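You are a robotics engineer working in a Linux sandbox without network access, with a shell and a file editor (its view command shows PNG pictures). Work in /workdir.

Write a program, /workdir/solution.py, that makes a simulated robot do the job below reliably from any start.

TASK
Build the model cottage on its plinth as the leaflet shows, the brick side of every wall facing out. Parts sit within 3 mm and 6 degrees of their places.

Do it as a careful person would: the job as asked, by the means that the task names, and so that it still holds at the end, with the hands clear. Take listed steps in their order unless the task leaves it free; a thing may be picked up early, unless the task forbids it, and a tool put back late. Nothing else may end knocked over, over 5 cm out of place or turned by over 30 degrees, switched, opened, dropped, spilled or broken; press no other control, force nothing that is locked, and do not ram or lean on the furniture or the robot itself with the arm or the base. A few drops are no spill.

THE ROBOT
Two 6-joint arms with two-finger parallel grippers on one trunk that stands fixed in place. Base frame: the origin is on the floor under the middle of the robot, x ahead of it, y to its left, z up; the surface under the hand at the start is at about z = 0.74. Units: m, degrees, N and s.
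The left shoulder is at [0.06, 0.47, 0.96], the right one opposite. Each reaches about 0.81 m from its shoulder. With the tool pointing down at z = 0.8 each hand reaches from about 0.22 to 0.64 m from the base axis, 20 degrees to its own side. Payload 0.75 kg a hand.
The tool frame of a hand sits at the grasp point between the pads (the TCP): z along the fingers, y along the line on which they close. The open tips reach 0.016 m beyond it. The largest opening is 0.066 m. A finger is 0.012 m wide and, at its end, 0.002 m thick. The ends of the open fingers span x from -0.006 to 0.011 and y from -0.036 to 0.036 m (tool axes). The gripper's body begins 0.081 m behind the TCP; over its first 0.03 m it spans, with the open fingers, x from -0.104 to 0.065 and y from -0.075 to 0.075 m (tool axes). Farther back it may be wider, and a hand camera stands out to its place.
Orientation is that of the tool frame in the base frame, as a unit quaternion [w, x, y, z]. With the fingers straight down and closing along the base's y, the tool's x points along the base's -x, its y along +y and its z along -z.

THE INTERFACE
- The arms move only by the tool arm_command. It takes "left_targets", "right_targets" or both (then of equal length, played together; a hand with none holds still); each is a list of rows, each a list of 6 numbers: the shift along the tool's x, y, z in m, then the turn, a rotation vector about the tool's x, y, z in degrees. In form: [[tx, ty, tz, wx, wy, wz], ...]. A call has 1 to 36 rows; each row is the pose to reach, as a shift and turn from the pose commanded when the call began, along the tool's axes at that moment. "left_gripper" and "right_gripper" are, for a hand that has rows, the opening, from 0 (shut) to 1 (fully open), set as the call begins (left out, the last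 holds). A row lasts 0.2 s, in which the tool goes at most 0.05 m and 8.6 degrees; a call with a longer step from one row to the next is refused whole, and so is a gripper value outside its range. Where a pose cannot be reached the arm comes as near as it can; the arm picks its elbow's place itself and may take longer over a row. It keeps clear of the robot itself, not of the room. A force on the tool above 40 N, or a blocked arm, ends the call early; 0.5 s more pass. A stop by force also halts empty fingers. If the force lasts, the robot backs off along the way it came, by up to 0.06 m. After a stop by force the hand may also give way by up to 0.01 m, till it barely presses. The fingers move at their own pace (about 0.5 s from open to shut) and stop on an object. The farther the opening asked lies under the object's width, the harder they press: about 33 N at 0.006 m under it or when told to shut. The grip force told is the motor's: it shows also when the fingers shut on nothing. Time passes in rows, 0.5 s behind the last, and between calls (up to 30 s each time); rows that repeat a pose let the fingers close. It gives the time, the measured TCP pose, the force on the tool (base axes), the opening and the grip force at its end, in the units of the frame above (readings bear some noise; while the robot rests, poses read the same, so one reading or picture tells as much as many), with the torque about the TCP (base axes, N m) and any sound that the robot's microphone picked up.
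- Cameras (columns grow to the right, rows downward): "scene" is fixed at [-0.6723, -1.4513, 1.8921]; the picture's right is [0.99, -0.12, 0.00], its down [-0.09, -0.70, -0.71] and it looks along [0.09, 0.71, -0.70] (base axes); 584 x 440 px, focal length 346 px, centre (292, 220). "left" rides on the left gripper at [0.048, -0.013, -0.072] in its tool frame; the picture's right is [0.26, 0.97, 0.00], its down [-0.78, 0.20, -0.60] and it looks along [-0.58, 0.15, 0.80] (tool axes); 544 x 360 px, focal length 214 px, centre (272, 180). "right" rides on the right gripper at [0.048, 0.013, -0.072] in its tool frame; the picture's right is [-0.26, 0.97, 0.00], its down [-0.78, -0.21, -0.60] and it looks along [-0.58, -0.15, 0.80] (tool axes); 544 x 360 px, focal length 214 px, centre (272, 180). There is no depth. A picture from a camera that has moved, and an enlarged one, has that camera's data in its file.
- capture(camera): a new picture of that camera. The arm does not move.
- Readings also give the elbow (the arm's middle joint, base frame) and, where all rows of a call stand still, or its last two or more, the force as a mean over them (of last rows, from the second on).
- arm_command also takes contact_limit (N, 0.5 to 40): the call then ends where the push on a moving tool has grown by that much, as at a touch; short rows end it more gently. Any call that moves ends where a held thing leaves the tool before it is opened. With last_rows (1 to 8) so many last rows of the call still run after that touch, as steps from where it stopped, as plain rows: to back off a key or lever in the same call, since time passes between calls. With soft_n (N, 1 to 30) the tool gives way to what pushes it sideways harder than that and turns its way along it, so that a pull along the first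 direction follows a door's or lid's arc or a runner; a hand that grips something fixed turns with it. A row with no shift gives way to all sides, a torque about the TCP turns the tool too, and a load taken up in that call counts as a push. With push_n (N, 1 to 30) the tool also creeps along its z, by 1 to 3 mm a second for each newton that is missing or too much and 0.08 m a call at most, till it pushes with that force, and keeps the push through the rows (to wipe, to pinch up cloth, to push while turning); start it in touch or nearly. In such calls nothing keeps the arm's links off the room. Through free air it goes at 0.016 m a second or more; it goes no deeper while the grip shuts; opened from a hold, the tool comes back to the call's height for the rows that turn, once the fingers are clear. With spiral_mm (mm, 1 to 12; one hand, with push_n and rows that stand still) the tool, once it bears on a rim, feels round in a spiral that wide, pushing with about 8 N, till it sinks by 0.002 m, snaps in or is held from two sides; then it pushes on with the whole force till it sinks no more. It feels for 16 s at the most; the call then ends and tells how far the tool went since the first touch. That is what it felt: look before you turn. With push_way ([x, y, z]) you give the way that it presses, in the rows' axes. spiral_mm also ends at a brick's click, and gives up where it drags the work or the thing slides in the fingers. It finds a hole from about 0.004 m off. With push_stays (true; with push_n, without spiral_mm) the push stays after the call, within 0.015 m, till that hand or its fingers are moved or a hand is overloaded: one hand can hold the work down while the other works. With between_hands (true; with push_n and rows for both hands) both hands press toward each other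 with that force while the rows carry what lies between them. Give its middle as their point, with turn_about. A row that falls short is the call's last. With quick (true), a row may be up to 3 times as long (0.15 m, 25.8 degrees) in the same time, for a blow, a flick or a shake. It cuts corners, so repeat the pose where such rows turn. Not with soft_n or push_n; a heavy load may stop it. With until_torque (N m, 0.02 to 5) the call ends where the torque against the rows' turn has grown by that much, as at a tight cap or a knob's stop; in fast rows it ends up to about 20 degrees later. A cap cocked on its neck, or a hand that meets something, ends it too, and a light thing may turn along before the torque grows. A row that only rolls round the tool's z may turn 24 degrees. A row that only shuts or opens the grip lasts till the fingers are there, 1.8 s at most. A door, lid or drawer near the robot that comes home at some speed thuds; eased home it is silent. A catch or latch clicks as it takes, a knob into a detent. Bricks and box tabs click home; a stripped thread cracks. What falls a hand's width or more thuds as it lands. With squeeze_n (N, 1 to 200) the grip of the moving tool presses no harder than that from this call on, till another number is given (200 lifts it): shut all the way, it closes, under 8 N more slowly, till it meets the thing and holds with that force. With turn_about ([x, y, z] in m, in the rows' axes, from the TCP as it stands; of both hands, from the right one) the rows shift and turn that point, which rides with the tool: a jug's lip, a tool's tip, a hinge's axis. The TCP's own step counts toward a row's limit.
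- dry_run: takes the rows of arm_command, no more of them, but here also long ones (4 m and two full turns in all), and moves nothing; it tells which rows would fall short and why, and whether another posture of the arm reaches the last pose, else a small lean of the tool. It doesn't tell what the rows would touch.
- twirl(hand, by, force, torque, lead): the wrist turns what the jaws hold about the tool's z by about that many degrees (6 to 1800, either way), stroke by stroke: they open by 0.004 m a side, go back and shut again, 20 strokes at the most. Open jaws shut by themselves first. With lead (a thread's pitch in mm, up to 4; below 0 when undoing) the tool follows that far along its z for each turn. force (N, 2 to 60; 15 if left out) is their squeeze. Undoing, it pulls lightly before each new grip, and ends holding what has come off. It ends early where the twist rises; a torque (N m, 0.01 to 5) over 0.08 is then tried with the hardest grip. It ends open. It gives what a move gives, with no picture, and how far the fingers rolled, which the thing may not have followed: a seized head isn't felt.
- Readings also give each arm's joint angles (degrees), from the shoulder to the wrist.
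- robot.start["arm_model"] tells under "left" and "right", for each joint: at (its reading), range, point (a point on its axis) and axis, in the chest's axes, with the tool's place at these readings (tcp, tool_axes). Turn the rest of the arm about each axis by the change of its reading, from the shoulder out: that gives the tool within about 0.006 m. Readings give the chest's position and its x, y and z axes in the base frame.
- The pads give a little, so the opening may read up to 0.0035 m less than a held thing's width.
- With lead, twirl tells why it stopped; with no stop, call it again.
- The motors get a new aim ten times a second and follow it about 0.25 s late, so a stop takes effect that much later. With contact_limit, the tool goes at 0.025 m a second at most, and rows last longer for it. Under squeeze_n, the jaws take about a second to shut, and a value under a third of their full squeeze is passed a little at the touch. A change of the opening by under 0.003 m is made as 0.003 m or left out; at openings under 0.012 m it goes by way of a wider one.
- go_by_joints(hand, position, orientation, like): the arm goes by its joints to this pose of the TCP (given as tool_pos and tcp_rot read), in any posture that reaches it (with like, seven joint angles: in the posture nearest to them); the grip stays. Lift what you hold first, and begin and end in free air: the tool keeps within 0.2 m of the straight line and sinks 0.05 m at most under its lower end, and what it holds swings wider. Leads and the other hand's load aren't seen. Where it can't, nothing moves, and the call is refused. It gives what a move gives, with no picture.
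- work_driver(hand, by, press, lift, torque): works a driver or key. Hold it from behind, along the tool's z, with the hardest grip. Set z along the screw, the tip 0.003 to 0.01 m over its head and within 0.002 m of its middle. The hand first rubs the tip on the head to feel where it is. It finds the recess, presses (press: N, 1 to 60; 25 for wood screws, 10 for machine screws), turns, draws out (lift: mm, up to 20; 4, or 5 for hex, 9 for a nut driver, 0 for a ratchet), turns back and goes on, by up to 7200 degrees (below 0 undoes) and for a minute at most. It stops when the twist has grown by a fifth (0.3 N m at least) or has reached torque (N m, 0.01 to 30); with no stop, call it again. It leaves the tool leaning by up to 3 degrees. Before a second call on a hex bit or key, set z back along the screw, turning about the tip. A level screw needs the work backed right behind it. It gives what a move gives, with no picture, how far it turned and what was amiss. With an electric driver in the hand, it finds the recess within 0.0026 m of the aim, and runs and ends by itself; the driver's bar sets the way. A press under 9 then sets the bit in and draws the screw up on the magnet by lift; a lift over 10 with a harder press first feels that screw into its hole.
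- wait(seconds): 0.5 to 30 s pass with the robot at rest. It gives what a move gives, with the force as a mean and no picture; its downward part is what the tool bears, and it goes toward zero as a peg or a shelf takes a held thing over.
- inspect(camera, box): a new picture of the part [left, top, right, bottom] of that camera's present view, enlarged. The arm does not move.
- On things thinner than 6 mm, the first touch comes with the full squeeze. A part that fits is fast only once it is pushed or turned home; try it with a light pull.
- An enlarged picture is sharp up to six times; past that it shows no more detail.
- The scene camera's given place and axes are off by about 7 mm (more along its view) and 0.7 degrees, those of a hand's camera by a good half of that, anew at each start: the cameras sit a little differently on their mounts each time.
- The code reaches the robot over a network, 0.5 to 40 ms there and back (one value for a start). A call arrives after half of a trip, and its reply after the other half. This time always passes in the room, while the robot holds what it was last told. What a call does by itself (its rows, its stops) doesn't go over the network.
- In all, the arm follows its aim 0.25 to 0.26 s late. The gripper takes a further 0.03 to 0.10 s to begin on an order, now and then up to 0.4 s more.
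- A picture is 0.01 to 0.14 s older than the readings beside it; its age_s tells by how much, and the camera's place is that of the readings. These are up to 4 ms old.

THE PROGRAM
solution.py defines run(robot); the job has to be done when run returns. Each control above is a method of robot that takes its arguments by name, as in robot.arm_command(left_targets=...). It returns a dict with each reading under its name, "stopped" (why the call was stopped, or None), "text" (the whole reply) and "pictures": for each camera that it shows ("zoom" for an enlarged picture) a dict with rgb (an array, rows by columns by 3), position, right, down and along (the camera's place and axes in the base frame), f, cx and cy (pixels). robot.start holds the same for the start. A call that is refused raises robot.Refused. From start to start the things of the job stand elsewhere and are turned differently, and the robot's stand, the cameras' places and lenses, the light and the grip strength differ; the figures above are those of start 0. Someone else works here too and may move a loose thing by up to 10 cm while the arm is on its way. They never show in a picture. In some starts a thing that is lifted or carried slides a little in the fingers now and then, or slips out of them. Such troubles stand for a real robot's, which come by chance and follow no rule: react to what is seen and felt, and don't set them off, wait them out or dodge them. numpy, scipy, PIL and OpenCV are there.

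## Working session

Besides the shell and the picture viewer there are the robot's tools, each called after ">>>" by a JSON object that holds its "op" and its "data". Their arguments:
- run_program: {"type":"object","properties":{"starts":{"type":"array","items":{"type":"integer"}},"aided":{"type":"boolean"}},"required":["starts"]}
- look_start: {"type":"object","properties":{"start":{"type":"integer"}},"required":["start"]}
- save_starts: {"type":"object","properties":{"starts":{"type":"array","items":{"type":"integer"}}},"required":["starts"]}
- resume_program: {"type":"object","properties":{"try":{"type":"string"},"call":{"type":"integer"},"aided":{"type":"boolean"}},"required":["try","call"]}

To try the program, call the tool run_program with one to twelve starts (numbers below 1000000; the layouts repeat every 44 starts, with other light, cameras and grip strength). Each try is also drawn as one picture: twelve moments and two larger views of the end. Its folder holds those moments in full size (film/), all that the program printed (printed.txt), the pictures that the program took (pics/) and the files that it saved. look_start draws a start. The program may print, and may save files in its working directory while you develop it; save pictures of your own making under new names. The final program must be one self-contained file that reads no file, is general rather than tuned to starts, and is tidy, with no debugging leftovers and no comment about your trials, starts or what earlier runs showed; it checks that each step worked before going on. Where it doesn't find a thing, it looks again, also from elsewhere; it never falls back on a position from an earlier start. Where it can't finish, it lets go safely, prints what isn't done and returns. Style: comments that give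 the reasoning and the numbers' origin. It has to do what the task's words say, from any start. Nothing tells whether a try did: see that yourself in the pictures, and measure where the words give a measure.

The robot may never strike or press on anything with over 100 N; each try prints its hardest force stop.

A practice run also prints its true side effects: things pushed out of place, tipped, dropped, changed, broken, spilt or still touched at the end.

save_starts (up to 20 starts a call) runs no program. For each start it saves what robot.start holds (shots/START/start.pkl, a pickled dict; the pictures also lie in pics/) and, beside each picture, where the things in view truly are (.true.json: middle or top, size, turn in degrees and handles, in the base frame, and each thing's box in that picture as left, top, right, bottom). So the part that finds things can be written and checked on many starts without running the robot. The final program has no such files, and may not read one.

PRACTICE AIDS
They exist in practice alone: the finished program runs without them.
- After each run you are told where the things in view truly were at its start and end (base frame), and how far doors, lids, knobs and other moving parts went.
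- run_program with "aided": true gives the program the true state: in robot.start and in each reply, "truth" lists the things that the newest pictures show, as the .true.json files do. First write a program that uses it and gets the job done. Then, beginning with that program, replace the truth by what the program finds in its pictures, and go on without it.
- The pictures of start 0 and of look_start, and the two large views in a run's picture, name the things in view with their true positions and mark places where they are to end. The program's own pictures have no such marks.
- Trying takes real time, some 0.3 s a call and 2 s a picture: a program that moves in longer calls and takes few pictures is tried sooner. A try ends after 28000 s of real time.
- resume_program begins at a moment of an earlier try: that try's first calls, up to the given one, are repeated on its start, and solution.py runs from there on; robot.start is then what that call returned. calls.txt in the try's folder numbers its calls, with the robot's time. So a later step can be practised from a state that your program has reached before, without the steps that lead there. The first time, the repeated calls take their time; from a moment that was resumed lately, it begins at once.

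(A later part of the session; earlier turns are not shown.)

```bash
cd /workdir; cat src/head.txt src/a_geometry.py src/b_shape.py src/c_kit.py src/c_robot.py
```

```text
"""Builds the model cottage on its plinth, in the order of the leaflet.

The arms are soft and their readings are degrees off, so everything rests on the hands' cameras:
models of the parts are fitted to the edges in their pictures. The plinth first serves to calibrate
the arms. Then each part is measured before it is gripped, again over its place (with the other hand
watching from the side), and once more when it has been let go. After any trouble the robot draws
back, looks the whole kit over, searches for what is missing and goes on from there.
"""
import contextlib
import copy
import functools
import itertools
import typing

import cv2
import numpy as np
from scipy.linalg import hadamard
from scipy.optimize import least_squares
from scipy.sparse.csgraph import dijkstra
from scipy.spatial import ConvexHull
from scipy.spatial.transform import Rotation

# ----------------------------------------------------------------------------
# Poses: 4 x 4 matrices, in metres. A small change of a pose is six numbers,
# a turn about the pose's own origin and a shift, both along the base axes.
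# ----------------------------------------------------------------------------
MM = 1e-3
DEG = np.pi / 180
EX, EY, EZ = np.eye(3)
RANDOM = np.random.default_rng(0)


def unit(v):
    v = np.asarray(v, float)
    return v / np.maximum(np.linalg.norm(v, axis=-1, keepdims=True), 1e-12)


def cross(a, b):
    """np.cross without its overhead."""
    return np.stack([a[..., 1] * b[..., 2] - a[..., 2] * b[..., 1],
                     a[..., 2] * b[..., 0] - a[..., 0] * b[..., 2],
                     a[..., 0] * b[..., 1] - a[..., 1] * b[..., 0]], -1)


def rot(vector):
    """Rotation matrices of one or many rotation vectors (radians)."""
    vector = np.asarray(vector, float)
    if vector.ndim == 1:
        return cv2.Rodrigues(vector)[0]
    return Rotation.from_rotvec(vector.reshape(-1, 3)).as_matrix().reshape(vector.shape + (3,))


def rotvec(R):
    return Rotation.from_matrix(R).as_rotvec()


def pose(p=(0, 0, 0), R=np.eye(3)):
    p, R = np.asarray(p, float), np.asarray(R, float)
    T = np.zeros(np.broadcast_shapes(p.shape[:-1], R.shape[:-2]) + (4, 4))
    T[..., :3, :3], T[..., :3, 3], T[..., 3, 3] = R, p, 1
    return T


def upright(x, y, z, yaw=0.0):
    return pose((x, y, z), rot(EZ * yaw))


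def inv(T):
    R = np.swapaxes(T[..., :3, :3], -1, -2)
    return pose(-(R @ T[..., :3, 3:])[..., 0], R)


def apply(T, points):
    return np.asarray(points) @ T[:3, :3].T + T[:3, 3]


def shifted(T, shift):
    return pose(T[..., :3, 3] + shift, T[..., :3, :3])


def nudged(T, change):
    change = np.asarray(change, float)
    return pose(T[..., :3, 3] + change[..., 3:], rot(change[..., :3]) @ T[..., :3, :3])


def change_to(A, B):
    """The change that takes pose A to pose B."""
    turn = rotvec(B[..., :3, :3] @ np.swapaxes(A[..., :3, :3], -1, -2))
    return np.concatenate([turn, B[..., :3, 3] - A[..., :3, 3]], -1)


def apart(A, B):
    """Distance and angle between two poses."""
    d = change_to(A, B)
    return np.linalg.norm(d[..., 3:], axis=-1), np.linalg.norm(d[..., :3], axis=-1)


def yaw_of(T):
    return np.arctan2(T[1, 0], T[0, 0])


def spread(turn, shift):
    """Six standard deviations from degrees and millimetres (one value or three each)."""
    return np.r_[np.broadcast_to(turn, 3) * DEG, np.broadcast_to(shift, 3) * MM]


def distinct(ways):
    """Directions without those that repeat an earlier one or its opposite."""
    ways = unit(ways)
    return ways[~np.triu(np.abs(ways @ ways.T) > 0.9995, 1).any(0)]


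class Solid:
    """A convex body, for hiding and for collisions."""

    def __init__(self, corners):
        hull = ConvexHull(corners)
        self.corners = np.asarray(corners, float)[hull.vertices]
        keep = np.unique(hull.equations.round(5), axis=0, return_index=True)[1]
        self.planes = hull.equations[keep]      # inside where n.x + d <= 0
        self.middle = (self.corners.min(0) + self.corners.max(0)) / 2
        self.radius = np.linalg.norm(self.corners - self.middle, axis=1).max()
        self.normals = distinct(self.planes[:, :3])
        on = np.abs(self.corners @ self.planes[:, :3].T + self.planes[:, 3]) < 1e-6
        a, b = np.nonzero(np.triu(on @ on.T.astype(int) >= 2, 1))
        self.ways = distinct(self.corners[a] - self.corners[b])

    def gap(self, other, T):
        """The widest gap to another body, whose poses in this one's axes are T (separating axes)."""
        turn = np.swapaxes(T[:, :3, :3], 1, 2)
        crossed = cross((other.ways @ turn)[:, :, None], self.ways).reshape(len(T), -1, 3)
        axes = np.concatenate([self.normals + 0 * T[:, :1, :3], other.normals @ turn,
                               unit(crossed + 1e-9 * self.normals[0])], 1).transpose(0, 2, 1)
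        mine, theirs = self.corners @ axes, (other.corners @ turn + T[:, None, :3, 3]) @ axes
        return np.maximum(theirs.min(1) - mine.max(1), mine.min(1) - theirs.max(1)).max(1)

    def near(self, points):
        return ((points @ self.planes[:, :3].T + self.planes[:, 3]).max(-1) < 0.01).any()

    def entry(self, eyes, points, grow):
        """Where sight lines enter the body, grown by so much: as a share of the way from the eye
        to the point, or 1 where they do not."""
        ray = points - eyes
        eyes = eyes + 0 * ray
        along = np.clip((ray * (self.middle - eyes)).sum(1) / (ray * ray).sum(1), 0, 1)
        miss = eyes + along[:, None] * ray - self.middle
        near = np.flatnonzero((miss * miss).sum(1) < (self.radius + 2 * abs(grow)) ** 2)
        share = np.ones(len(points))
        if len(near):
            start = eyes[near] @ self.planes[:, :3].T + self.planes[:, 3] - grow
            rate = ray[near] @ self.planes[:, :3].T
            t = -start / np.where(np.abs(rate) < 1e-12, 1e-12, rate)
            enter = np.where(rate < 0, t, 0).max(1)
            leave = np.where(rate >= 0, t, 1).min(1)
            # A camera's own housing hides nothing.
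            share[near] = np.where((enter < leave) & (start.max(1) > 0.004), enter, 1)
        return share


def clearance(moving, fixed, cap):
    """The least gap, up to `cap`, between moving bodies [(solid, n poses)] and fixed ones [(solid, pose)]."""
    gaps = np.full(len(moving[0][1]), cap)
    bounds = np.array([(c.min(0), c.max(0)) for c in (apply(T, solid.corners) for solid, T in fixed)])
    for solid, T in moving if len(gaps) else ():
        corners = solid.corners @ np.swapaxes(T[:, :3, :3], 1, 2) + T[:, None, :3, 3]
        low, high = corners.min(1), corners.max(1)
        for k in np.flatnonzero(np.maximum(low.min(0) - bounds[:, 1], bounds[:, 0] - high.max(0)).max(1) < cap):
            least = np.maximum(low - bounds[k, 1], bounds[k, 0] - high).max(1)
            near = np.flatnonzero((least < gaps) & (gaps > 0))
            if len(near):
                gap = fixed[k][0].gap(solid, inv(fixed[k][1]) @ T[near])
                gaps[near] = np.minimum(gaps[near], np.maximum(least[near], gap))
    return gaps


def box_corners(x, y, z):
    return np.array(list(itertools.product(x, y, z)), float)


def grid(x, y, z, pitch):
    """Points that fill a rectangle, at one or more heights."""
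    steps = [np.arange(low, high + 1e-9, pitch) for low, high in (x, y)]
    return np.stack(np.meshgrid(*steps, z), -1).reshape(-1, 3)
from a_geometry import *  # DEV

# ----------------------------------------------------------------------------
# Shapes: what a thing looks like (edges, coloured patches) and the room it takes.
# ----------------------------------------------------------------------------
# How the logarithm of (red, green, blue) changes across an edge, toward its marked side.
BRIGHTER = unit([1, 1, 1])
BRICKIER = unit([1, 0.3, 0])
WARMER = unit([1, 0, -1])
ANY = np.zeros(3)
MATERIALS = ["table", "wood", "cobble", "floor", "brick", "mortar", "tenon", "plaster",
             "slate", "clay", "green", "black"]


class Shape:
    """Built in millimetres, kept in metres."""

    def __init__(self, pitch=4.0):
        self.pitch = pitch      # spacing of the points along edges
        self.solids, self.rounds, self._edges, self._fine, self._patches = [], [], [], [], []

    def edge(self, a, b, face, other=None, side=None, tone=ANY, fine=False):
        """A straight edge on one face, or between two. `tone` is the change of colour toward
        `side`. Fine edges repeat every few millimetres and so help only a fit that is nearly right."""
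        a, b = np.array(a, float), np.array(b, float)
        n = max(1, round(np.linalg.norm(b - a) / self.pitch))
        face = unit(face)
        other = face if other is None else unit(other)
        side = -unit(face + other) if side is None else unit(side)
        for t in (np.arange(n) + 0.5) / n:
            self._edges.append([(a + t * (b - a)) * MM, unit(b - a), side, tone, face, other])
            self._fine.append(fine)

    def outline(self, corners, face, tone, skip=(), fine=False):
        """The border of a flat convex figure whose inside differs from its ground by `tone`."""
        corners = np.array(corners, float)
        for i, (a, b) in enumerate(zip(corners, np.roll(corners, -1, 0))):
            if i not in skip:
                side = np.cross(face, b - a)
                self.edge(a, b, face, side=side * np.sign(side @ (corners.mean(0) - a)), tone=tone, fine=fine)

    def patch(self, corners, face, material, where=None):
        """A rectangle of one material; `where` picks the points that belong to it."""
        corner, u, _, v = np.array(corners, float)
        u, v = u - corner, v - corner
        nu, nv = (max(1, round(np.linalg.norm(w) / (1.8 * self.pitch))) for w in (u, v))
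        area = np.linalg.norm(np.cross(u, v)) / (nu * nv) * MM * MM
        for i, j in itertools.product(range(nu), range(nv)):
            p = corner + u * (i + 0.5) / nu + v * (j + 0.5) / nv
            if where is None or where(p):
                self._patches.append(np.r_[p * MM, unit(face), area, MATERIALS.index(material)])

    def solid(self, corners):
        self.solids.append(Solid(np.array(corners, float) * MM))

    def creases(self, corners, rise, skip=(), ends=(0, 1), material=None):
        """The edges of a figure swept along `rise`, but for the sides in `skip`; the figure's
        corners run anticlockwise as seen from the end of `rise`."""
        low, rise = np.array(corners, float), np.array(rise, float)
        walls = unit(np.cross(np.roll(low, -1, 0) - low, rise))
        for i, (a, b) in enumerate(zip(low, np.roll(low, -1, 0))):
            if np.cross(walls[i - 1], walls[i]) @ rise > 0 and not {i, (i - 1) % len(low)} & set(skip):
                self.edge(a, a + rise, walls[i], walls[i - 1])
            if i not in skip:
                for end in ends:
                    self.edge(a + end * rise, b + end * rise, walls[i], rise * (2 * end - 1))
                if material:
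                    self.patch([a, b, b + rise, a + rise], walls[i], material)

    def box(self, x, y, z, material=None, ends=(0, 1)):
        self.solid(box_corners(x, y, z))
        self.creases(level(x, y, z[0]), (0, 0, z[1] - z[0]), ends=ends, material=material)
        for end in ends if material else ():
            self.patch(level(x, y, z[end]), EZ * (2 * end - 1), material)

    def turned(self, z, radius, material, rims=(0, 1)):
        """A cylinder or cone about the z axis: heights and radii at its two ends."""
        self.solid(np.r_[circle(0, 0, z[0], radius[0], 8), circle(0, 0, z[1], radius[1], 8)])
        share = np.linspace(0, 1, 2 * max(1, round((z[1] - z[0]) / self.pitch)) + 1)[1::2]
        self.rounds.append(((z[0] + share * (z[1] - z[0])) * MM, (radius[0] + share * (radius[1] - radius[0])) * MM,
                            (radius[1] - radius[0]) / (z[1] - z[0])))
        for end in rims:
            ring = circle(0, 0, z[end], radius[end], 16)
            for a, b in zip(ring, np.roll(ring, -1, 0)):
                self.edge(a, b, (a + b) * [1, 1, 0], EZ * (2 * end - 1))
        low, high = (circle(0, 0, height, sum(radius) / 2, 8) for height in z)
        for i in range(8):
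            self.patch([low[i - 1], low[i], high[i], high[i - 1]], (low[i - 1] + low[i]) * [1, 1, 0], material)

    def finish(self):
        self.edges, self.fine = np.array(self._edges).reshape(-1, 6, 3), np.array(self._fine, bool)
        self.patches = np.array(self._patches).reshape(-1, 8)
        self.corners = np.concatenate([s.corners for s in self.solids])
        self.bounds = Solid(box_corners(*zip(self.corners.min(0), self.corners.max(0))))
        self.middle = self.bounds.middle
        return self


def level(x, y, z):
    """The corners of a level rectangle."""
    return np.array([(x[0], y[0], z), (x[1], y[0], z), (x[1], y[1], z), (x[0], y[1], z)], float)


def panel(x, y, z):
    """The corners of an upright rectangle along x."""
    return level(x, z, y)[:, [0, 2, 1]]


def circle(x, y, z, radius, n=12):
    """A polygon whose sides touch the circle at their middles."""
    a = (np.arange(n) + 0.5) * 2 * np.pi / n
    r = radius / np.cos(np.pi / n)
    return np.c_[x + r * np.cos(a), y + r * np.sin(a), np.full(n, z)]
from b_shape import *  # DEV

# ----------------------------------------------------------------------------
# The kit, in millimetres, as measured in close pictures. A part's z = 0 is the level
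# of the plinth's top when it is built in; its front (bricks, door knob) faces -y.
# ----------------------------------------------------------------------------
TABLE = 0.74
PLINTH_TOP = TABLE + 0.026
PIER_SOCKETS = [(-65, -26), (65, -26), (65, 64), (-65, 64)]
STACK_SOCKET, DOOR_SLOT, LAMP_HOLE = (30, 19), (-22, -18.4), (88.5, -68)
FLOOR, PATH = ((-65, 65), (-26, 64)), ((-37, -1), (-86, -26))
HOLES = [((x - u, x + u), (y - v, y + v)) for (x, y), u, v in
         [(p, 10.5, 10.5) for p in PIER_SOCKETS + [STACK_SOCKET]] + [(DOOR_SLOT, 17.7, 4.2), (LAMP_HOLE, 6, 6)]]
COURSE, BRICK, JOINT, RELIEF = 9, 21, 0.7, 0.7     # half a joint; how far bricks stand proud
QUARTERS = [rot(EZ * k * np.pi / 2).round() for k in range(4)]


def within(x, y, areas, by=0.0):
    return np.any([(u[0] - by < x) & (x < u[1] + by) & (v[0] - by < y) & (y < v[1] + by) for u, v in areas], 0)


def plinth_shape():
    """Origin: the middle of the top; x to the right and y away, seen from the door."""
    s = Shape(6)
    s.box((-105, 105), (-86, 86), (-26, 0))
    for x, y in HOLES[:-1]:
        s.outline(level(x, y, 0), EZ, -BRIGHTER)
    s.outline(circle(*LAMP_HOLE, 0, 6), EZ, -BRIGHTER)
    for a, b, side in (((-53, -26), (53, -26), EY), ((-53, 64), (53, 64), -EY),
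                       ((-65, -14), (-65, 52), EX), ((65, -14), (65, 52), -EX)):
        s.edge(a + (0,), b + (0,), EZ, side=side, tone=WARMER)
    s.patch(level(*FLOOR, 0), EZ, "floor", lambda p: not within(p[0], p[1], HOLES, 2))
    s.patch(level((-105, 105), (-86, 86), 0), EZ, "cobble", lambda p: not within(p[0], p[1], HOLES + [FLOOR, PATH], 5))
< truncated lines 330-345 >
...row + 1) * COURSE - JOINT))
        s.outline(face @ turn.T, turn @ -EY, BRICKIER, fine=True, skip=(1, 3) + (0,) * (row == 0) + (2,) * (row == rows - 1))


def add_tenon(s, depth):
    s.solid(box_corners((-9, 9), (-9, 9), (-depth, 0)))
    s.creases(level((-9, 9), (-9, 9), 1.5 - depth), (0, 0, depth - 1.5), ends=(0,), material="tenon")
    s.patch(level((-9, 9), (-9, 9), -depth), -EZ, "tenon")


def pier_shape():
    """The grooves face +x and +y, as on the front left corner."""
    s = Shape(3.5)
    half, groove, back, mouth, top = 11.3, 3.55, 6, 5.65, 72
    for x, y in (((-half, back), (-half, back)), ((groove, half), (groove, half)),
                 ((-half, half), (-half, -groove)), ((-half, -groove), (-half, half))):
        s.solid(box_corners(x, y, (0, top)))
    add_tenon(s, 15)
    out = half + RELIEF / 2
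    for turn, swap in ((QUARTERS[0], [0, 1, 2]), (QUARTERS[3], [1, 0, 2])):
        add_courses(s, (-half, half), -half, 8, turn)
        add_courses(s, (-half, -groove) if swap[0] == 0 else (groove, half), -half, 8, QUARTERS[1 + swap[0]])

        def edge(a, b, *faces):
            s.edge(*(np.array(v, float)[swap] for v in (a, b) + faces))

        edge((-half, -out, top), (half, -out, top), -EY, EZ)
        edge((-half, -out, 0), (half, -out, 0), -EY, -EZ)
        edge((out, -out, 0), (out, -out, top), EX, -EY)
        edge((out, -half, 0), (out, -groove, 0), EX, -EZ)
        edge((half, groove, 0), (half, half, 0), EX, -EZ)
        edge((out, -half, top), (out, -mouth, top), EX, EZ)
        edge((half, mouth, top), (half, half, top), EX, EZ)
        edge((out, -groove - 0.3, 0), (out, -groove - 0.3, top - 4), EX, EY)
        edge((half, groove, 0), (half, groove, top - 4), EX, -EY)
        rim = np.array([(half, -mouth, top), (back - 0.7, -mouth, top), (back - 0.7, mouth, top), (half, mouth, top)])
        s.outline(rim[:, swap], EZ, ANY, skip=(3,))
        s.patch(np.array([(half, -3, 0), (half, half, 0), (half, half, top), (half, -3, top)])[:, swap], EX[swap], "mortar")
    s.edge((-out, -out, 0), (-out, -out, top), -EX, -EY)
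    s.edge((half, half, 0), (half, half, top), EX, EY)
    s.patch(level((-half, back), (-half, back), top), EZ, "mortar")
    return s.finish()


def add_bricks(s, half, rows, gaps):
    """Running bond from the left on the front of a wall; `gaps` are left bare."""
    def bare(x, z):
        return abs(x) > (half(z) if callable(half) else half) or bool(gaps) and within(x, z, gaps)

    left = -(half(rows[0] * COURSE) if callable(half) else half)
    s.patch(panel((left, -left), -3, (rows[0] * COURSE, rows[1] * COURSE)), -EY, "brick", lambda p: not bare(p[0], p[2]))
    for row in range(*rows):
        z = (row + 0.5) * COURSE
        for x in np.arange(left + BRICK / 2 * (1 - row % 2), -left + BRICK / 2, BRICK):
            for dx, dz, side in [(dx, sign * 3.8, -sign * EZ) for dx in (-5, 5) for sign in (-1, 1)] + [(-9.8, 0, EX), (9.8, 0, -EX)]:
                p, way = np.array([x + dx, -3.5, z + dz]), np.cross(EY, side)
                if not any(bare(p[0] + k * side[0], p[2] + k * side[2]) for k in (-2, 2)) and p[2] > 1:
                    s.edge(p - way, p + way, -EY, side=side, tone=BRICKIER, fine=True)


def add_window(s, x):
    s.outline(panel((x - 12.4, x + 12.4), -3.9, (26.7, 54)), -EY, BRIGHTER)
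    for u, z in itertools.product((x - 5.6, x + 5.6), (34.1, 46.7)):
        s.outline(panel((u - 4.4, u + 4.4), -3.8, (z - 4.95, z + 4.95)), -EY, -BRIGHTER, fine=True)
    return (x - 12.5, x + 12.5), (26.5, 54.5)


def add_slab(s, outline, field, plastered):
    """A wall's outline (x, z), the ends of its brickwork, and the plaster on its back."""
    s.creases([(x, 3, z) for x, z in outline], (0, -6, 0), material="mortar")
    for sign in (-1, 1):
        s.edge((sign * (field - JOINT), -3.3, 0), (sign * (field - JOINT), -3.3, 72), -EY, side=-sign * EX, tone=BRICKIER)
    back = panel((-field, field), 3.2, (plastered, 72))
    s.outline(back, EY, BRIGHTER, skip=(0,) * (plastered == 0) + (2,) * (len(outline) != 9))
    s.patch(back, EY, "plaster")


def wall_shape(doorway):
    s = Shape(5)
    x = 58.5
    if doorway:
        for u, z in (((-x, -36.2), (0, 72)), ((-7.8, x), (0, 72)), ((-37, -7), (54, 72))):
            s.solid(box_corners(u, (-3, 3), z))
        add_slab(s, [(-x, 0), (-36.2, 0), (-36.2, 54), (-7.8, 54), (-7.8, 0), (x, 0), (x, 72), (-x, 72)], 52.5, 54)
        s.patch(panel((-x, x), 3, (0, 54)), EY, "mortar", lambda p: not -36 < p[0] < -8)
        gaps = [((-36, -8), (-1, 54)), add_window(s, 23.5)]
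    else:
        s.solid(box_corners((-x, x), (-3, 3), (0, 72)))
        add_slab(s, [(-x, 0), (x, 0), (x, 72), (-x, 72)], 52.5, 0)
        gaps = [(u, (row * COURSE, (row + 1) * COURSE)) for row, u in
                enumerate([(0, 21), (-10.5, 10.5), (-21, 21), (-31.5, 31.5), (-21, 42)], 3)]
        s.patch(panel((-x, x), -3, (0, 72)), -EY, "mortar", lambda p: within(p[0], p[2], gaps))
        for u, z in gaps:
            s.outline(panel(u, -3.3, z), -EY, -BRICKIER, skip=(0, 2))
    add_bricks(s, 52.5, (0, 8), gaps + [((-x, x), (72, 80))])
    return s.finish()


def gable_shape():
    s = Shape(5)
    x, eaves, apex = 38.5, 54.5, 121
    head = [(eaves, 72), (eaves, 74), (0, apex), (-eaves, 74), (-eaves, 72)]
    s.solid(box_corners((-x, x), (-3, 3), (0, 72)))
    s.solid([(u, y, z) for u, z in head for y in (-3, 3)])
    add_slab(s, [(-x, 0), (x, 0), (x, 72)] + head + [(-x, 72)], 32.5, 0)

    def half(z):
        return min(eaves, (apex - z) * eaves / 47)

    s.patch(panel((-eaves, eaves), 3, (72, apex)), EY, "mortar", lambda p: abs(p[0]) < half(p[2]))
    add_bricks(s, 32.5, (0, 8), [add_window(s, 0)])
    add_bricks(s, half, (8, 13), [])
    return s.finish()


def door_shape():
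    s = Shape(3)
    s.box((-16, 16), (-2.5, 2.5), (-10, 58), "green")
    for x, z in itertools.product(((-9.8, -2), (2, 9.8)), ((5, 22), (28, 49.5))):
        s.outline(panel(x, -2.8, z), -EY, BRIGHTER, fine=True)
    s.outline(circle(10.5, 25, -3.5, 1.4, 6)[:, [0, 2, 1]], -EY, WARMER, fine=True)
    return s.finish()


def stack_shape():
    s = Shape(4)
    s.box((-10.5, 10.5), (-10.5, 10.5), (0, 153))
    s.patch(level((-10.3, 10.3), (-10.3, 10.3), 153), EZ, "mortar")
    for turn in QUARTERS:
        add_courses(s, (-10.3, 10.3), -10.3, 17, turn)
    add_tenon(s, 16)
    s.turned((153, 161.5), (3.8, 3.8), "tenon", rims=(0,))
    s.turned((161.5, 163), (3.8, 2.4), "tenon", rims=(1,))
    return s.finish()


def lamp_shape():
    s = Shape(3)
    for z, radius, material, rims in (
            ((-15, 0), (4.4, 4.4), "black", (0,)), ((0, 12), (7.8, 7.8), "black", (0,)),
            ((12, 18.5), (7.8, 4), "black", ()), ((18.5, 58.5), (4, 4), "black", ()),
            ((58.5, 74), (6.5, 6.5), "plaster", (0,)), ((74, 75.5), (8.5, 8.5), "black", (0,)),
            ((75.5, 82), (8.5, 1.5), "black", (0,))):
        s.turned(z, radius, material, rims)
    return s.finish()


def pot_shape():
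    s = Shape(2)
    s.turned((0, 4.5), (9, 9), "clay", (0,))
    s.turned((4.5, 20), (8, 8), "clay", ())
    s.turned((20, 24), (9, 9), "clay", (0, 1))
    s.outline(circle(0, 0, 24, 4.4, 16), EZ, -BRIGHTER)
    s.outline(circle(0, 0, 0, 5.4, 16), -EZ, -BRIGHTER)
    s.patch(level((-9, 9), (-9, 9), 24), EZ, "clay", lambda p: 5 < np.hypot(p[0], p[1]) < 9)
    return s.finish()


ROOF_APEX = 56.5      # of the underside, above the lower edge of the eaves


def roof_shape():
    """Origin: in the middle between the lower edges of the eaves."""
    s = Shape(6)
    half, hole, eaves, lip, thick, crest, fin = 86, (17.5, 42.5), 65, (68, 4), 6.5, 72, 5
    slope = ROOF_APEX / eaves
    up, hole_edge = unit([0, slope, 1]), ROOF_APEX + thick - 12.5 * slope
    for sign in (-1, 1):
        def section(y, x):
            return np.array([(x, y, ROOF_APEX - y * slope), (x, eaves, 0), (x, *lip),
                             (x, y, ROOF_APEX + thick - y * slope)]) * [1, sign, 1]

        for y, x in ((0, (-half, hole[0])), (0, (hole[1], half)), (12.5, hole)):
            s.solid(np.r_[section(y, x[0]), section(y, x[1])])
        s.creases(section(0, -sign * half), (2 * half * sign, 0, 0), skip=(3,))
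        s.patch(np.r_[section(8, -half)[2:], section(8, half)[:1:-1]], up * [1, sign, 1], "slate",
                lambda p: not (hole[0] < p[0] < hole[1] and abs(p[1]) < 13))
        s.patch(np.r_[section(0, -half)[:2], section(0, half)[1::-1]], -up * [1, sign, 1], "black")
        foot = ROOF_APEX + thick - fin * slope
        rim = np.array([(hole[0], fin, foot), (hole[0], 12.5, hole_edge), (hole[1], 12.5, hole_edge), (hole[1], fin, foot)])
        s.outline(rim * [1, sign, 1], up * [1, sign, 1], ANY, skip=(3,))
        for x in ((-half, hole[0]), (hole[1], half)):
            s.edge((x[0], sign * fin, foot), (x[1], sign * fin, foot), sign * EY, side=EZ, tone=WARMER)
            if sign > 0:
                ridge = [(fin, foot), (fin, crest - 2.4), (fin - 2.2, crest), (2.2 - fin, crest), (-fin, crest - 2.4), (-fin, foot)]
                s.solid([(u, y, z) for u in x for y, z in ridge])
                s.creases([(x[0], y, z) for y, z in ridge], (x[1] - x[0], 0, 0), skip=(5,), material="clay")
    return s.finish()


def board_shape(rails):
    """Origin: on the table under the middle. Rails: x, y, height, and the holes in them."""
    s = Shape(9)
    s.box((-125, 125), (-145, 145), (0, 8), "wood", ends=(1,))
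    for x, y, height, holes in rails:
        s.box(x, y, (8, height), "wood", ends=(1,))
        for u, v, a, b in holes:
            s.outline(level((u - a, u + a), (v - b, v + b), height), EZ, -BRIGHTER)
    return s.finish()


def leaflet_shape():
    """A card that leans back by 30 degrees, and the room of its stand. Origin: under the middle of its lower edge."""
    s = Shape(10)
    card = np.array([(-212, 0, 2), (212, 0, 2), (212, 151, 264), (-212, 151, 264)])
    s.outline(card, (0, -262, 151), ANY)
    s.solid(np.r_[card, box_corners((-212, 212), (200,), (0, 264))])
    for material in MATERIALS:      # its pictures show them all
        s.patch(card / 100, EZ, material)
    return s.finish()


PIER_RACK = [(85, y) for y in (-108, -36, 36, 108)]
WALL_RACK = {"doorway wall": -115, "weathered wall": -50, "first gable": 25, "second gable": 100}
SHAPES = {
    "plinth": plinth_shape(), "pier": pier_shape(), "doorway wall": wall_shape(True),
    "weathered wall": wall_shape(False), "gable": gable_shape(), "door": door_shape(), "stack": stack_shape(),
    "lamp post": lamp_shape(), "pot": pot_shape(), "roof": roof_shape(), "leaflet": leaflet_shape(),
    "wall board": board_shape([((68, 102), (-130, 130), 26, [(x, y, 11, 11) for x, y in PIER_RACK])] + [
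        ((-117, 21), (y - 12, y + 12), 30, [(-48, y, 41 if "gable" in name else 61, 5.5)]) for name, y in WALL_RACK.items()]),
    "roof board": board_shape([((-119, 119), (-102, -68), 26, [(-85, -85, 17.7, 4.2)])])}


def site(x, y, yaw=0, z=0):
    return upright(x * MM, y * MM, z * MM, yaw * DEG)


# Where the parts are kept on the two boards. The piers may be anywhere round the wall board.
RACKS = {"wall board": {name: site(-48, y, 0, 10) for name, y in WALL_RACK.items()},
         "roof board": {"door": site(-85, -85, 0, 26), "stack": site(85, -85, 0, 26), "lamp post": site(-20, -85, 0, 26),
                        "pot": site(100, -12, 0, 8), "roof": site(-20, 60, 0, 8)}}
# The leaflet's steps: the parts of a step, and their places on the plinth. Like parts may swap.
# Door and stack are one step there; the door comes first, as the stack would be in the hand's way.
# For the same reason the back piers come before the front ones.
STEPS = [
    (["door"], [site(*DOOR_SLOT)]),
    (["stack"], [site(*STACK_SOCKET)]),
    ([f"pier {k + 1}" for k in range(4)], [site(*PIER_SOCKETS[k], 90 * k) for k in (2, 3, 1, 0)]),
    (["first gable", "second gable"], [site(-65, 19, -90), site(65, 19, 90)]),
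    (["doorway wall"], [site(0, -26)]),
    (["weathered wall"], [site(0, 64, 180)]),
    (["roof"], [site(0, 19, 0, 121 - ROOF_APEX)]),
    (["lamp post"], [site(*LAMP_HOLE)]),
    (["pot"], [site(*STACK_SOCKET, 0, 153)])]
NAMES = [name for names, _ in STEPS for name in names]
from c_kit import *  # DEV


def block_shape(*bodies):
    s = Shape()
    for corners in bodies:
        s.solid(corners)
    return s.finish()


@functools.lru_cache(maxsize=None)
def hand_shape(side, opening):
    """A hand in the tool's axes, its fingers so many whole millimetres apart; measured in
    pictures from the other hand."""
    finger = (np.r_[box_corners((-3, 7), (0, 2), (16,)), box_corners((-18, 19), (4, 21.5), (-30,)),
                    box_corners((-27, 27), (5, 28), (-52,))],
              box_corners((12, 32), (5, 26), (-55, -39)), np.r_[box_corners((-25, 25), (4, 28), (-60, -52)),
                                                               box_corners((-17, 17), (4, 28), (-76,))])
    lens = np.array([55, -14 if side == "left" else 14, -81])
    return block_shape(
        *((corners + [0, opening / 2, 0]) * [1, sign, 1] for corners in finger for sign in (1, -1)),
        np.r_[box_corners((-18, 18), (-76, 76), (-98, -74)), box_corners((-24, 24), (-25, 25), (-98, -80))],  # rail
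        box_corners((-70, 16), (-23, 23), (-136, -85)),                                      # motor
        box_corners((-23, 23), (-23, 23), (-13, 13)) @ rot(EY * 25 * DEG).T + [-86, 0, -117],  # idle camera
        box_corners((-9, 9), (-9, 9), (-9, 9)) @ rot(EY * -36 * DEG).T + lens,               # camera
        box_corners((25, 50), (lens[1] - 4, lens[1] + 4), (-90, -78)),                       # its stalk
        np.r_[circle(0, 0, -132, 38, 8), circle(0, 0, -230, 38, 8)])                         # wrist


FOREARM_SHAPE = block_shape(np.r_[circle(0, 0, -30, 36, 8), circle(0, 0, 300, 36, 8)])
# The table, and the robot's own platform and mast (base axes).
SURROUNDINGS = block_shape(box_corners((100, 1500), (-1200, 1200), (600, 1000 * TABLE)),
                           box_corners((-300, 140), (-560, 560), (600, 980)),
                           box_corners((-300, 100), (-130, 130), (980, 1900)))
# Until the kit has been looked at, or while a part is missing, the hands stay over the tallest part (the
# stack on the plinth), farther out over the leaflet, and off the nearest that the room's sides can be.
UNKNOWN = block_shape(box_corners((200, 900), (-700, 700), (700, 930)), box_corners((700, 900), (-400, 400), (700, 1020)),
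                      box_corners((-300, 900), (645, 700), (700, 2000)), box_corners((450, 900), (-700, -620), (700, 2000)))
# Other things lie beyond the boards at either side; then come the room's wall on the left and a shelf
# on the right. Origin: on the table midway between the boards.
OUTSKIRTS = block_shape(box_corners((-150, 480), (-800, -440), (0, 50)), box_corners((-150, 480), (520, 800), (0, 50)),
                        box_corners((-800, 480), (715, 800), (0, 1200)), box_corners((80, 480), (-800, -740), (0, 1200)))
```

```bash
cd /workdir; cat src/d_fit.py src/e_kinematics.py
```

```text
from b_shape import *  # DEV

# ----------------------------------------------------------------------------
# Fitting poses to the edges in pictures
# ----------------------------------------------------------------------------
HAND_SLACK = spread(0.4, 2)     # what calibration leaves of a hand's error
SEEN, SURE = 0.48, 0.58         # a right fit mostly has more support than these; one in a false hollow lies between


class View:
    """A picture, the frame (a key of the fit's poses) that its camera rides on, the pose of that
    frame as the arm told it, and the shape of the hand in it."""

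    def __init__(self, picture, frame, tool, mount, hand):
        self.frame, self.tool, self.mount, self.hand = frame, tool, mount, hand
        self.slack = HAND_SLACK
        self.rgb = np.asarray(picture["rgb"])
        self.f = picture["f"]
        self.centre = np.array([picture["cx"], picture["cy"]]) - 0.5    # pixel middles count
        self.size = np.array(self.rgb.shape[1::-1])
        # Logarithms make contrasts independent of the light; the floor keeps grain in the dark down.
        floor = 4 + 0.08 * float(self.rgb.mean())
        self.log = np.log(cv2.GaussianBlur(self.rgb.astype(np.float32), (0, 0), 0.7) + floor)

    def kept(self):
        """Gives the picture a frame of its own, so that the arm may move on."""
        self.frame = id(self)
        return self

    def camera(self, poses):
        return poses[self.frame] @ self.mount

    def project(self, camera, points):
        local = (points - camera[:3, 3]) @ camera[:3, :3]
        depth = np.maximum(local[..., 2], 1e-3)
        return local[..., :2] * (self.f / depth)[..., None] + self.centre, depth

    def inside(self, pixels, border=3):
        return ((pixels > border) & (pixels < self.size - 1 - border)).all(-1)

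    def rays(self, step):
        """Sight lines of depth 1 through the middles of blocks of pixels (camera's axes)."""
        blocks = np.dstack(np.meshgrid(*(np.arange(n // step) for n in self.size)))
        return np.dstack([((blocks + 0.5) * step - 0.5 - self.centre) / self.f, np.ones(blocks.shape[:2])])

    def open(self):
        """Which pixels the hand leaves free."""
        rays = self.rays(4)
        free = unhidden(self.mount[:3, 3], apply(self.mount, rays.reshape(-1, 3)), [("hand", self.hand, np.eye(4))], 1.5 * MM)
        return cv2.resize(free.reshape(rays.shape[:2]).astype(np.float32), tuple(self.size)) > 0.9

    def gradient(self, camera, points, normals):
        """How a point's picture moves along its normal when the point moves (px per m)."""
        local = (points - camera[:3, 3]) @ camera[:3, :3]
        slope = -(normals * local[:, :2]).sum(1) / local[:, 2]
        return (np.c_[normals, slope] * (self.f / local[:, 2])[:, None]) @ camera[:3, :3].T


def unhidden(eyes, points, bodies, grow, owner=None):
    """Which points none of the bodies [(name, shape, pose)] hides. They count as grown by so
    much, as their places are unsure; not so the one that the points lie on."""
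    free = np.ones(len(points), bool)
    for name, shape, T in bodies if len(points) else ():
        back = inv(T)
        local_eyes, local = apply(back, eyes), apply(back, points)
        if shape.bounds.entry(local_eyes, local, max(grow, 0)).min() < 1 or shape.bounds.near(local_eyes):
            for solid in shape.solids:
                free &= solid.entry(local_eyes, local, -0.4 * MM if name == owner else grow) == 1
    return free


def edge_points(shape, eye, sharpness):
    """The edge points that face an eye (shape's axes): place, way, marked side, tone; and their worth,
    which is less along a foreshortened edge. Fine edges count where a millimetre on their face covers
    enough of the picture (`sharpness`: focal length). Any first few of the points are a fair sample."""
    E = shape.edges
    distance = np.linalg.norm(eye - E[:, 0], axis=1)
    sight = (eye - E[:, 0]) / distance[:, None]
    facing = np.maximum((sight * E[:, 4]).sum(1), (sight * E[:, 5]).sum(1))
    flat = (E[:, 4] == E[:, 5]).all(1)
    across = np.abs((cross(sight, E[:, 1]) * E[:, 2]).sum(1))
    keep = facing > np.where(flat, 0.15, 0.0)      # a pattern seen at under 9 degrees is a blur
    keep &= ~shape.fine | (sharpness * across * MM / distance > 0.5)
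    keep &= ~shape.fine | (E[:, 3] != BRICKIER).any(1) | (across > 0.45)     # aslant, bricks hide their joints
    found, kept, fine = [E[:, :4]], [keep], [shape.fine]
    for z, radius, slope in shape.rounds:      # the outline of bodies turned about z
        c = (radius + slope * (eye[2] - z)) / max(np.hypot(eye[0], eye[1]), 1e-6)
        for sign in (-1, 1):
            angle = np.arctan2(eye[1], eye[0]) + sign * np.arccos(np.clip(c, -1, 1))
            out = np.c_[np.cos(angle), np.sin(angle), 0 * angle]
            found.append(np.stack([out * radius[:, None] + z[:, None] * EZ, unit(out * slope + EZ), -out, 0 * out], 1))
            kept, fine = kept + [np.abs(c) < 0.95], fine + [np.zeros(len(c), bool)]
    E, keep, fine = map(np.concatenate, (found, kept, fine))
    worth = np.maximum(np.linalg.norm(cross(unit(eye - E[:, 0]), E[:, 1]), axis=1), 0.3) * np.where(fine, 0.7, 1)
    order = np.argsort(np.arange(len(E)) * 0.618034 % 1 * (1 + fine))
    return E[order[keep[order]]], worth[order[keep[order]]]


class Trace:
    """The edge points of one thing in one view, and the contrast across each of them."""

    def __init__(self, view, name, bodies, poses, most, fine):
        self.view, self.name = view, name
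        camera, T = view.camera(poses), poses[name]
        E, worth = edge_points(bodies[name], apply(inv(T), camera[:3, 3]), view.f * fine)
        points = apply(T, E[:, 0])
        chosen = np.flatnonzero(view.inside(view.project(camera, points)[0]))[:3 * most]
        about = [(n, shape, poses[n]) for n, shape in {**bodies, view.frame: view.hand}.items() if shape]
        chosen = chosen[unhidden(camera[:3, 3], points[chosen], about, 1.2 * MM, name)][:most]
        self.E, self.worth = E[chosen], worth[chosen]

    def lay(self, poses):
        """Pixels of the points, and the unit normals there toward the marked side."""
        view, T = self.view, poses[self.name]
        camera = view.camera(poses)
        pixels, ahead, aside = (view.project(camera, apply(T, self.E[:, 0] + d))[0]
                                for d in (0, self.E[:, 1] * 1e-4, self.E[:, 2] * 1e-4))
        normals = unit(ahead - pixels)[:, ::-1] * [1, -1]
        return pixels, normals * np.where((normals * (aside - pixels)).sum(1) < 0, -1, 1)[:, None]

    def measure(self, poses, reach):
        """Reads the contrast along every normal, `reach` pixels each way, and finds its peaks."""
        self.pixels, self.normals = self.lay(poses)
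        steps = np.arange(-reach - 2, reach + 3)
        line = self.pixels[:, None] + steps[:, None] * self.normals[:, None]
        along = (self.normals[:, ::-1] * [1, -1])[:, None]
        profile = sum(cv2.remap(self.view.log, (line + k * along).astype(np.float32), None, cv2.INTER_LINEAR,
                                borderMode=cv2.BORDER_REPLICATE) for k in (-1.5, 0, 1.5)) / 3
        change = profile[:, 2:] - profile[:, :-2]
        tone = self.E[:, 3]
        known = tone.any(1)[:, None]
        contrast = np.where(known, np.einsum("nsc,nc->ns", change, tone), 0.7 * np.linalg.norm(change, axis=2))
        before, here, after = contrast[:, :-2], contrast[:, 1:-1], contrast[:, 2:]
        peak = (here >= before) & (here > after) & (here > 0.025)
        self.offsets = steps[2:-2] + np.where(peak, 0.5 * (before - after), 0) / np.where(
            peak, before + after - 2 * here, -1)
        # Strength saturates, so that a faint edge in the shade counts nearly like one in the sun;
        # a ripple beside a much stronger edge counts less.
        strongest = cv2.dilate(np.abs(here).astype(np.float32), np.ones((1, 7), np.uint8))
        self.strength = np.where(peak, here / (np.abs(here) + 0.06 + 0.25 * strongest) / 0.8, 0) * self.worth[:, None]

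    def best_edges(self, moved, width):
        """For points that have moved so far along their normals (one row of them each): the way
        to the best edge within about `width` pixels, and its weight."""
        gaps = self.offsets[:, None] - moved[:, :, None]
        votes = self.strength[:, None] / (1 + (gaps / width) ** 2) ** 2
        best = votes.argmax(2)[:, :, None]
        return [np.take_along_axis(w, best, 2)[:, :, 0] for w in (gaps, votes)]

    def pull(self, poses, width):
        """The points, their pixels per metre, the ways to their edges and the weights of these."""
        view = self.view
        camera = view.camera(poses)
        points = apply(poses[self.name], self.E[:, 0])
        moved = ((view.project(camera, points)[0] - self.pixels) * self.normals).sum(1)
        gap, weight = self.best_edges(moved[:, None], width)
        return points, view.gradient(camera, points, self.normals), gap[:, 0], weight[:, 0]


def skew(v):
    return np.array([[0, -v[2], v[1]], [v[2], 0, -v[0]], [-v[1], v[0], 0]])


def variance(gradient, width):
    """Neighbouring points err alike, so each counts as good to a pixel and 0.25 mm only."""
    return max(1.0, width / 2) ** 2 + (gradient ** 2).sum(1) * (0.25 * MM) ** 2


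class Prior(typing.NamedTuple):
    """What is known beforehand: a frame's `pivot` (a pose in it) has about the pose `mean` in the
    `parent` frame, or in the base frame; `slack` gives six deviations along the pivot's axes."""
    mean: np.ndarray
    slack: np.ndarray
    parent: object = None
    pivot: np.ndarray = np.eye(4)


class Fit:
    """Gauss-Newton fit of the poses of hands and things to pictures and to priors (name -> Prior).
    A frame without a prior stays where it is. bodies: name -> shape."""

    def __init__(self, views, poses, priors, bodies, traced, most=250):
        self.views, self.poses, self.priors, self.bodies = views, dict(poses), priors, bodies
        self.traced, self.most = traced, most
        self.slot = {name: slice(6 * i, 6 * i + 6) for i, name in enumerate(priors)}
        self.traces, self.cov = [], None

    def branch(self):
        twin = copy.copy(self)
        twin.poses, twin.traces = dict(self.poses), [copy.copy(trace) for trace in self.traces]
        return twin

    def trace(self, fine):
        traces = (Trace(v, n, self.bodies, self.poses, self.most, fine) for v in self.views for n in self.traced)
        self.traces = [t for t in traces if len(t.E) >= 4]
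        return self

    def lever(self, name, point):
        """The change at a point that rides on a frame, for a change of all the poses."""
        J = np.zeros((6, 6 * len(self.slot)))
        if name in self.slot:
            J[:, self.slot[name]] = np.eye(6)
            J[3:, self.slot[name]][:, :3] = -skew(point - self.poses[name][:3, 3])
        return J

    def prior_terms(self):
        """The priors as equations J change = r, in standard deviations."""
        is_at = np.array([self.poses[name] @ prior.pivot for name, prior in self.priors.items()])
        due = np.array([self.poses.get(prior.parent, np.eye(4)) @ prior.mean for prior in self.priors.values()])
        J = np.array([self.lever(name, T[:3, 3]) - self.lever(prior.parent, T[:3, 3])
                      for (name, prior), T in zip(self.priors.items(), is_at)])
        W = np.zeros((len(J), 6, 6))
        W[:, :3, :3] = W[:, 3:, 3:] = np.swapaxes(due[:, :3, :3], 1, 2)
        W /= np.array([prior.slack for prior in self.priors.values()])[:, :, None]
        return np.concatenate(W @ J), (W @ change_to(is_at, due)[:, :, None]).ravel()

    def jacobian(self, trace, points, gradient):
        J = np.zeros((len(points), 6 * len(self.slot)))
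        for frame, sign in ((trace.name, 1), (trace.view.frame, -1)):
            if frame in self.slot:
                J[:, self.slot[frame]] += sign * np.c_[cross(points - self.poses[frame][:3, 3], gradient), gradient]
        return J

    def move(self, change):
        for name, slot in self.slot.items():
            self.poses[name] = nudged(self.poses[name], change[slot])
        return self

    def settle(self, *widths):
        for width in widths:
            for trace in self.traces:
                trace.measure(self.poses, int(2 * width + 3))
            for _ in range(3):
                J, r = self.prior_terms()
                H, g = J.T @ J, J.T @ r
                for trace in self.traces:
                    points, gradient, gap, weight = trace.pull(self.poses, width)
                    J, weight = self.jacobian(trace, points, gradient), weight / variance(gradient, width)
                    H, g = H + J.T @ (J * weight[:, None]), g + J.T @ (weight * gap)
                self.cov = np.linalg.inv(H)
                self.move(self.cov @ g)
        return self

    def leaps(self, share, scale, starts=150, count=3):
        """The best few unlike changes found by settling from many starts at once, on contrasts that are read
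        but once. Each start draws a `share` of the frames anew; so do its heirs, if it has done well."""
        if not self.traces:
            return [np.zeros(6 * len(self.slot))]
        P, r = self.prior_terms()

        def redrawn(changes, share):
            anew = np.repeat(RANDOM.random((starts, len(self.slot))) < share, 6, 1) * (np.arange(starts) > 0)[:, None]
            draws = RANDOM.normal(size=changes.shape) * RANDOM.uniform(0.3, scale, (starts, 1))
            return np.linalg.solve(P, np.where(anew, draws + r, changes @ P.T).T).T

        changes, terms = redrawn(np.zeros((starts, len(r))), share), []
        for trace in self.traces:
            points = apply(self.poses[trace.name], trace.E[:, 0])
            gradient = trace.view.gradient(trace.view.camera(self.poses), points, trace.lay(self.poses)[1])
            J = self.jacobian(trace, points, gradient)
            reach = int(min(60, np.percentile(np.abs(J @ changes.T), 98) + 5))
            trace.measure(self.poses, reach)
            steps, used = np.arange(-reach - 5, reach + 6), np.flatnonzero(J.any(0))
            tables = {width: trace.best_edges(steps + np.zeros((len(J), 1)), width) for width in (5, 2)}
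            terms.append((J[:, used], used, gradient, steps, tables))
        results = []
        for _ in range(2):
            for width in (5, 5, 5, 2, 2, 2):
                misses = r - changes @ P.T
                H, g, score = P.T @ P + np.zeros((starts, 1, 1)), misses @ P, -0.5 * (misses ** 2).sum(1)
                for J, used, gradient, steps, tables in terms:
                    moved = changes[:, used] @ J.T
                    at = np.arange(len(J)), np.clip(np.rint(moved).astype(int) - steps[0], 0, len(steps) - 1)
                    gaps, votes = (table[at] for table in tables[width])
                    weight = votes / variance(gradient, width)
                    H[:, used[:, None], used] += (weight @ (J[:, :, None] * J[:, None]).reshape(len(J), -1)).reshape(starts, len(used), -1)
                    g[:, used] += (weight * (gaps + steps[at[1]] - moved)) @ J
                    score += votes.sum(1)
                changes = changes + np.linalg.solve(H, g[:, :, None])[:, :, 0]
            results.append((changes, score))
            changes = redrawn(changes[np.argsort(-score)[np.arange(starts) % 10]], 0.4)
        changes, score = map(np.concatenate, zip(*results))
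        shifts, chosen = [changes[:, used] @ J.T for J, used, *_ in terms], []
        for i in np.argsort(-score)[:starts]:
            if len(chosen) < count and all(max(np.abs(s[i] - s[k]).mean() for s in shifts) > 2.5 for k in chosen):
                chosen.append(i)
        return changes[chosen]

    def hunt(self, patience=7):
        """Parallel edges make false hollows, so this leaps from hollow to hollow while it finds a better
        one, and farther and farther while some view speaks against the first traced thing."""
        best, merit = self, -np.inf
        for k in range(patience):
            start = best.branch().trace(fine=False)
            fit = max((start.branch().move(change).settle(3).trace(fine=True).settle(2.5, 1.5)
                       for change in start.leaps(0.5 if k else 1, 1.6 + 0.2 * k)), key=Fit.merit)
            gain = fit.merit() - merit
            best, merit = (fit, fit.merit()) if gain > 0 else (best, merit)
            if gain < 0.005 and (best.weakest(self.traced[0]) > SURE or best.support(self.traced[0])[0] < 0.8 * SEEN):
                break
        return best

    def weakest(self, name):
        """A thing's least support in the views that show a fair part of it."""
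        return min([s for s, n in (self.support(name, view.frame) for view in self.views) if n >= 25], default=1)

    def votes(self, name=None, frame=None):
        """What the edge points (of one thing, in one view) are worth, what they have found, and their number."""
        traces = [t for t in self.traces if name in (None, t.name) and frame in (None, t.view.frame)]
        return (sum(t.worth.sum() for t in traces), sum(t.pull(self.poses, 1.8)[3].sum() for t in traces),
                sum(len(t.E) for t in traces))

    def merit(self):
        """The support of all things, less what the fit costs against the priors."""
        worth, found, _ = self.votes()
        return (found - 0.5 * (self.prior_terms()[1] ** 2).sum()) / (worth + 10)

    def support(self, name, frame=None):
        """The share of a thing's edge points that lie on an edge, and how many are in sight."""
        worth, found, count = self.votes(name, frame)
        return found / max(worth, 1), count

    def doubt(self, name, other, point):
        """The largest standard deviation of one thing's place against another's, at a point."""
        J = (self.lever(name, point) - self.lever(other, point))[3:]
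        return np.sqrt(np.linalg.eigvalsh(J @ self.cov @ J.T).max())
from a_geometry import *  # DEV

# ----------------------------------------------------------------------------
# The arms. Lengths are those of robot.start["arm_model"]. The left arm counts its
# three roll joints the other way round; here both count like the right one.
# ----------------------------------------------------------------------------
SIDES = ("left", "right")
SHOULDER = {"left": np.array([0.06, 0.47, 0.96]), "right": np.array([0.06, -0.47, 0.96])}
JOINT_SIGN = {"left": np.array([-1, 1, 1, -1, 1, -1]), "right": np.ones(6)}
ELBOW_OFFSET, UPPER_ARM, FOREARM, HAND = 0.05955, 0.3, 0.3, 0.19975


def about(axis, angle):
    """Rotations about y (axis 1) or z (axis 2) for an array of angles."""
    i, j = (2, 0) if axis == 1 else (0, 1)
    R = np.zeros(np.shape(angle) + (3, 3))
    R[..., axis, axis] = 1
    R[..., i, i] = R[..., j, j] = np.cos(angle)
    R[..., j, i] = np.sin(angle)
    R[..., i, j] = -R[..., j, i]
    return R


def chain(side, q):
    """For joint angles (..., 6): the tool's pose, the joints' axes and points on them."""
    R0 = about(2, q[..., 0])
    R1 = R0 @ about(1, q[..., 1])
    R2 = R0 @ about(1, q[..., 1] + q[..., 2])
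    R3 = R2 @ about(2, q[..., 3])
    R4 = R3 @ about(1, q[..., 4])
    elbow = SHOULDER[side] + R1 @ [ELBOW_OFFSET, 0, UPPER_ARM]
    wrist = elbow + FOREARM * R2[..., 2]
    tool = pose(wrist + HAND * R4[..., 2], R4 @ about(2, q[..., 5]))
    shoulder = SHOULDER[side] + 0 * elbow
    axes = np.stack([R0[..., 2], R0[..., 1], R0[..., 1], R2[..., 2], R3[..., 1], R4[..., 2]], -2)
    return tool, axes, np.stack([shoulder, shoulder, elbow, wrist, wrist, wrist], -2)


def forward(side, q):
    return chain(side, np.asarray(q))[0]


def joint_jacobian(side, q):
    tool, axes, points = chain(side, q)
    return np.c_[axes, cross(axes, tool[:3, 3] - points)].T


def inverse(side, T):
    """Joint angles (elbow up, wrist bent forward) for tool poses; NaN where out of reach."""
    wrist = T[..., :3, 3] - HAND * T[..., :3, 2] - SHOULDER[side]
    out, up = np.hypot(wrist[..., 0], wrist[..., 1]), wrist[..., 2]
    span, link = np.hypot(out, up), np.hypot(ELBOW_OFFSET, UPPER_ARM)
    kink = np.arctan2(ELBOW_OFFSET, UPPER_ARM)
    with np.errstate(invalid="ignore"):
        bend = np.arccos((span ** 2 - link ** 2 - FOREARM ** 2) / (2 * link * FOREARM))
    lift = np.arctan2(out, up) - np.arctan2(FOREARM * np.sin(bend), link + FOREARM * np.cos(bend))
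    q0, q1, q2 = np.arctan2(wrist[..., 1], wrist[..., 0]), lift - kink, bend + kink
    M = np.swapaxes(about(2, q0) @ about(1, q1 + q2), -1, -2) @ T[..., :3, :3]
    return np.stack([q0, q1, q2, np.arctan2(M[..., 1, 2], M[..., 0, 2]),
                     np.arccos(np.clip(M[..., 2, 2], -1, 1)), np.arctan2(M[..., 2, 1], -M[..., 2, 0])], -1)


def read_joints(side, reply):
    """The motors' angles. They are told to 0.1 degree only; the places of the elbow and the
    tool, told to 0.1 mm, sharpen them."""
    q = np.delete(reply[side + "_joint angles"], 2) * DEG * JOINT_SIGN[side]
    tool, axes, points = chain(side, q)
    elbow = cross(axes, points[2] - points).T * (np.arange(6) < 2)
    A = np.r_[np.eye(6) / (0.03 * DEG), np.r_[joint_jacobian(side, q)[3:], elbow] / (0.1 * MM)]
    miss = np.r_[reply[side + "_tool_pos"] - tool[:3, 3], reply[side + "_elbow"] - points[2]]
    return q + np.linalg.lstsq(A, np.r_[np.zeros(6), miss / (0.1 * MM)], rcond=None)[0]
```

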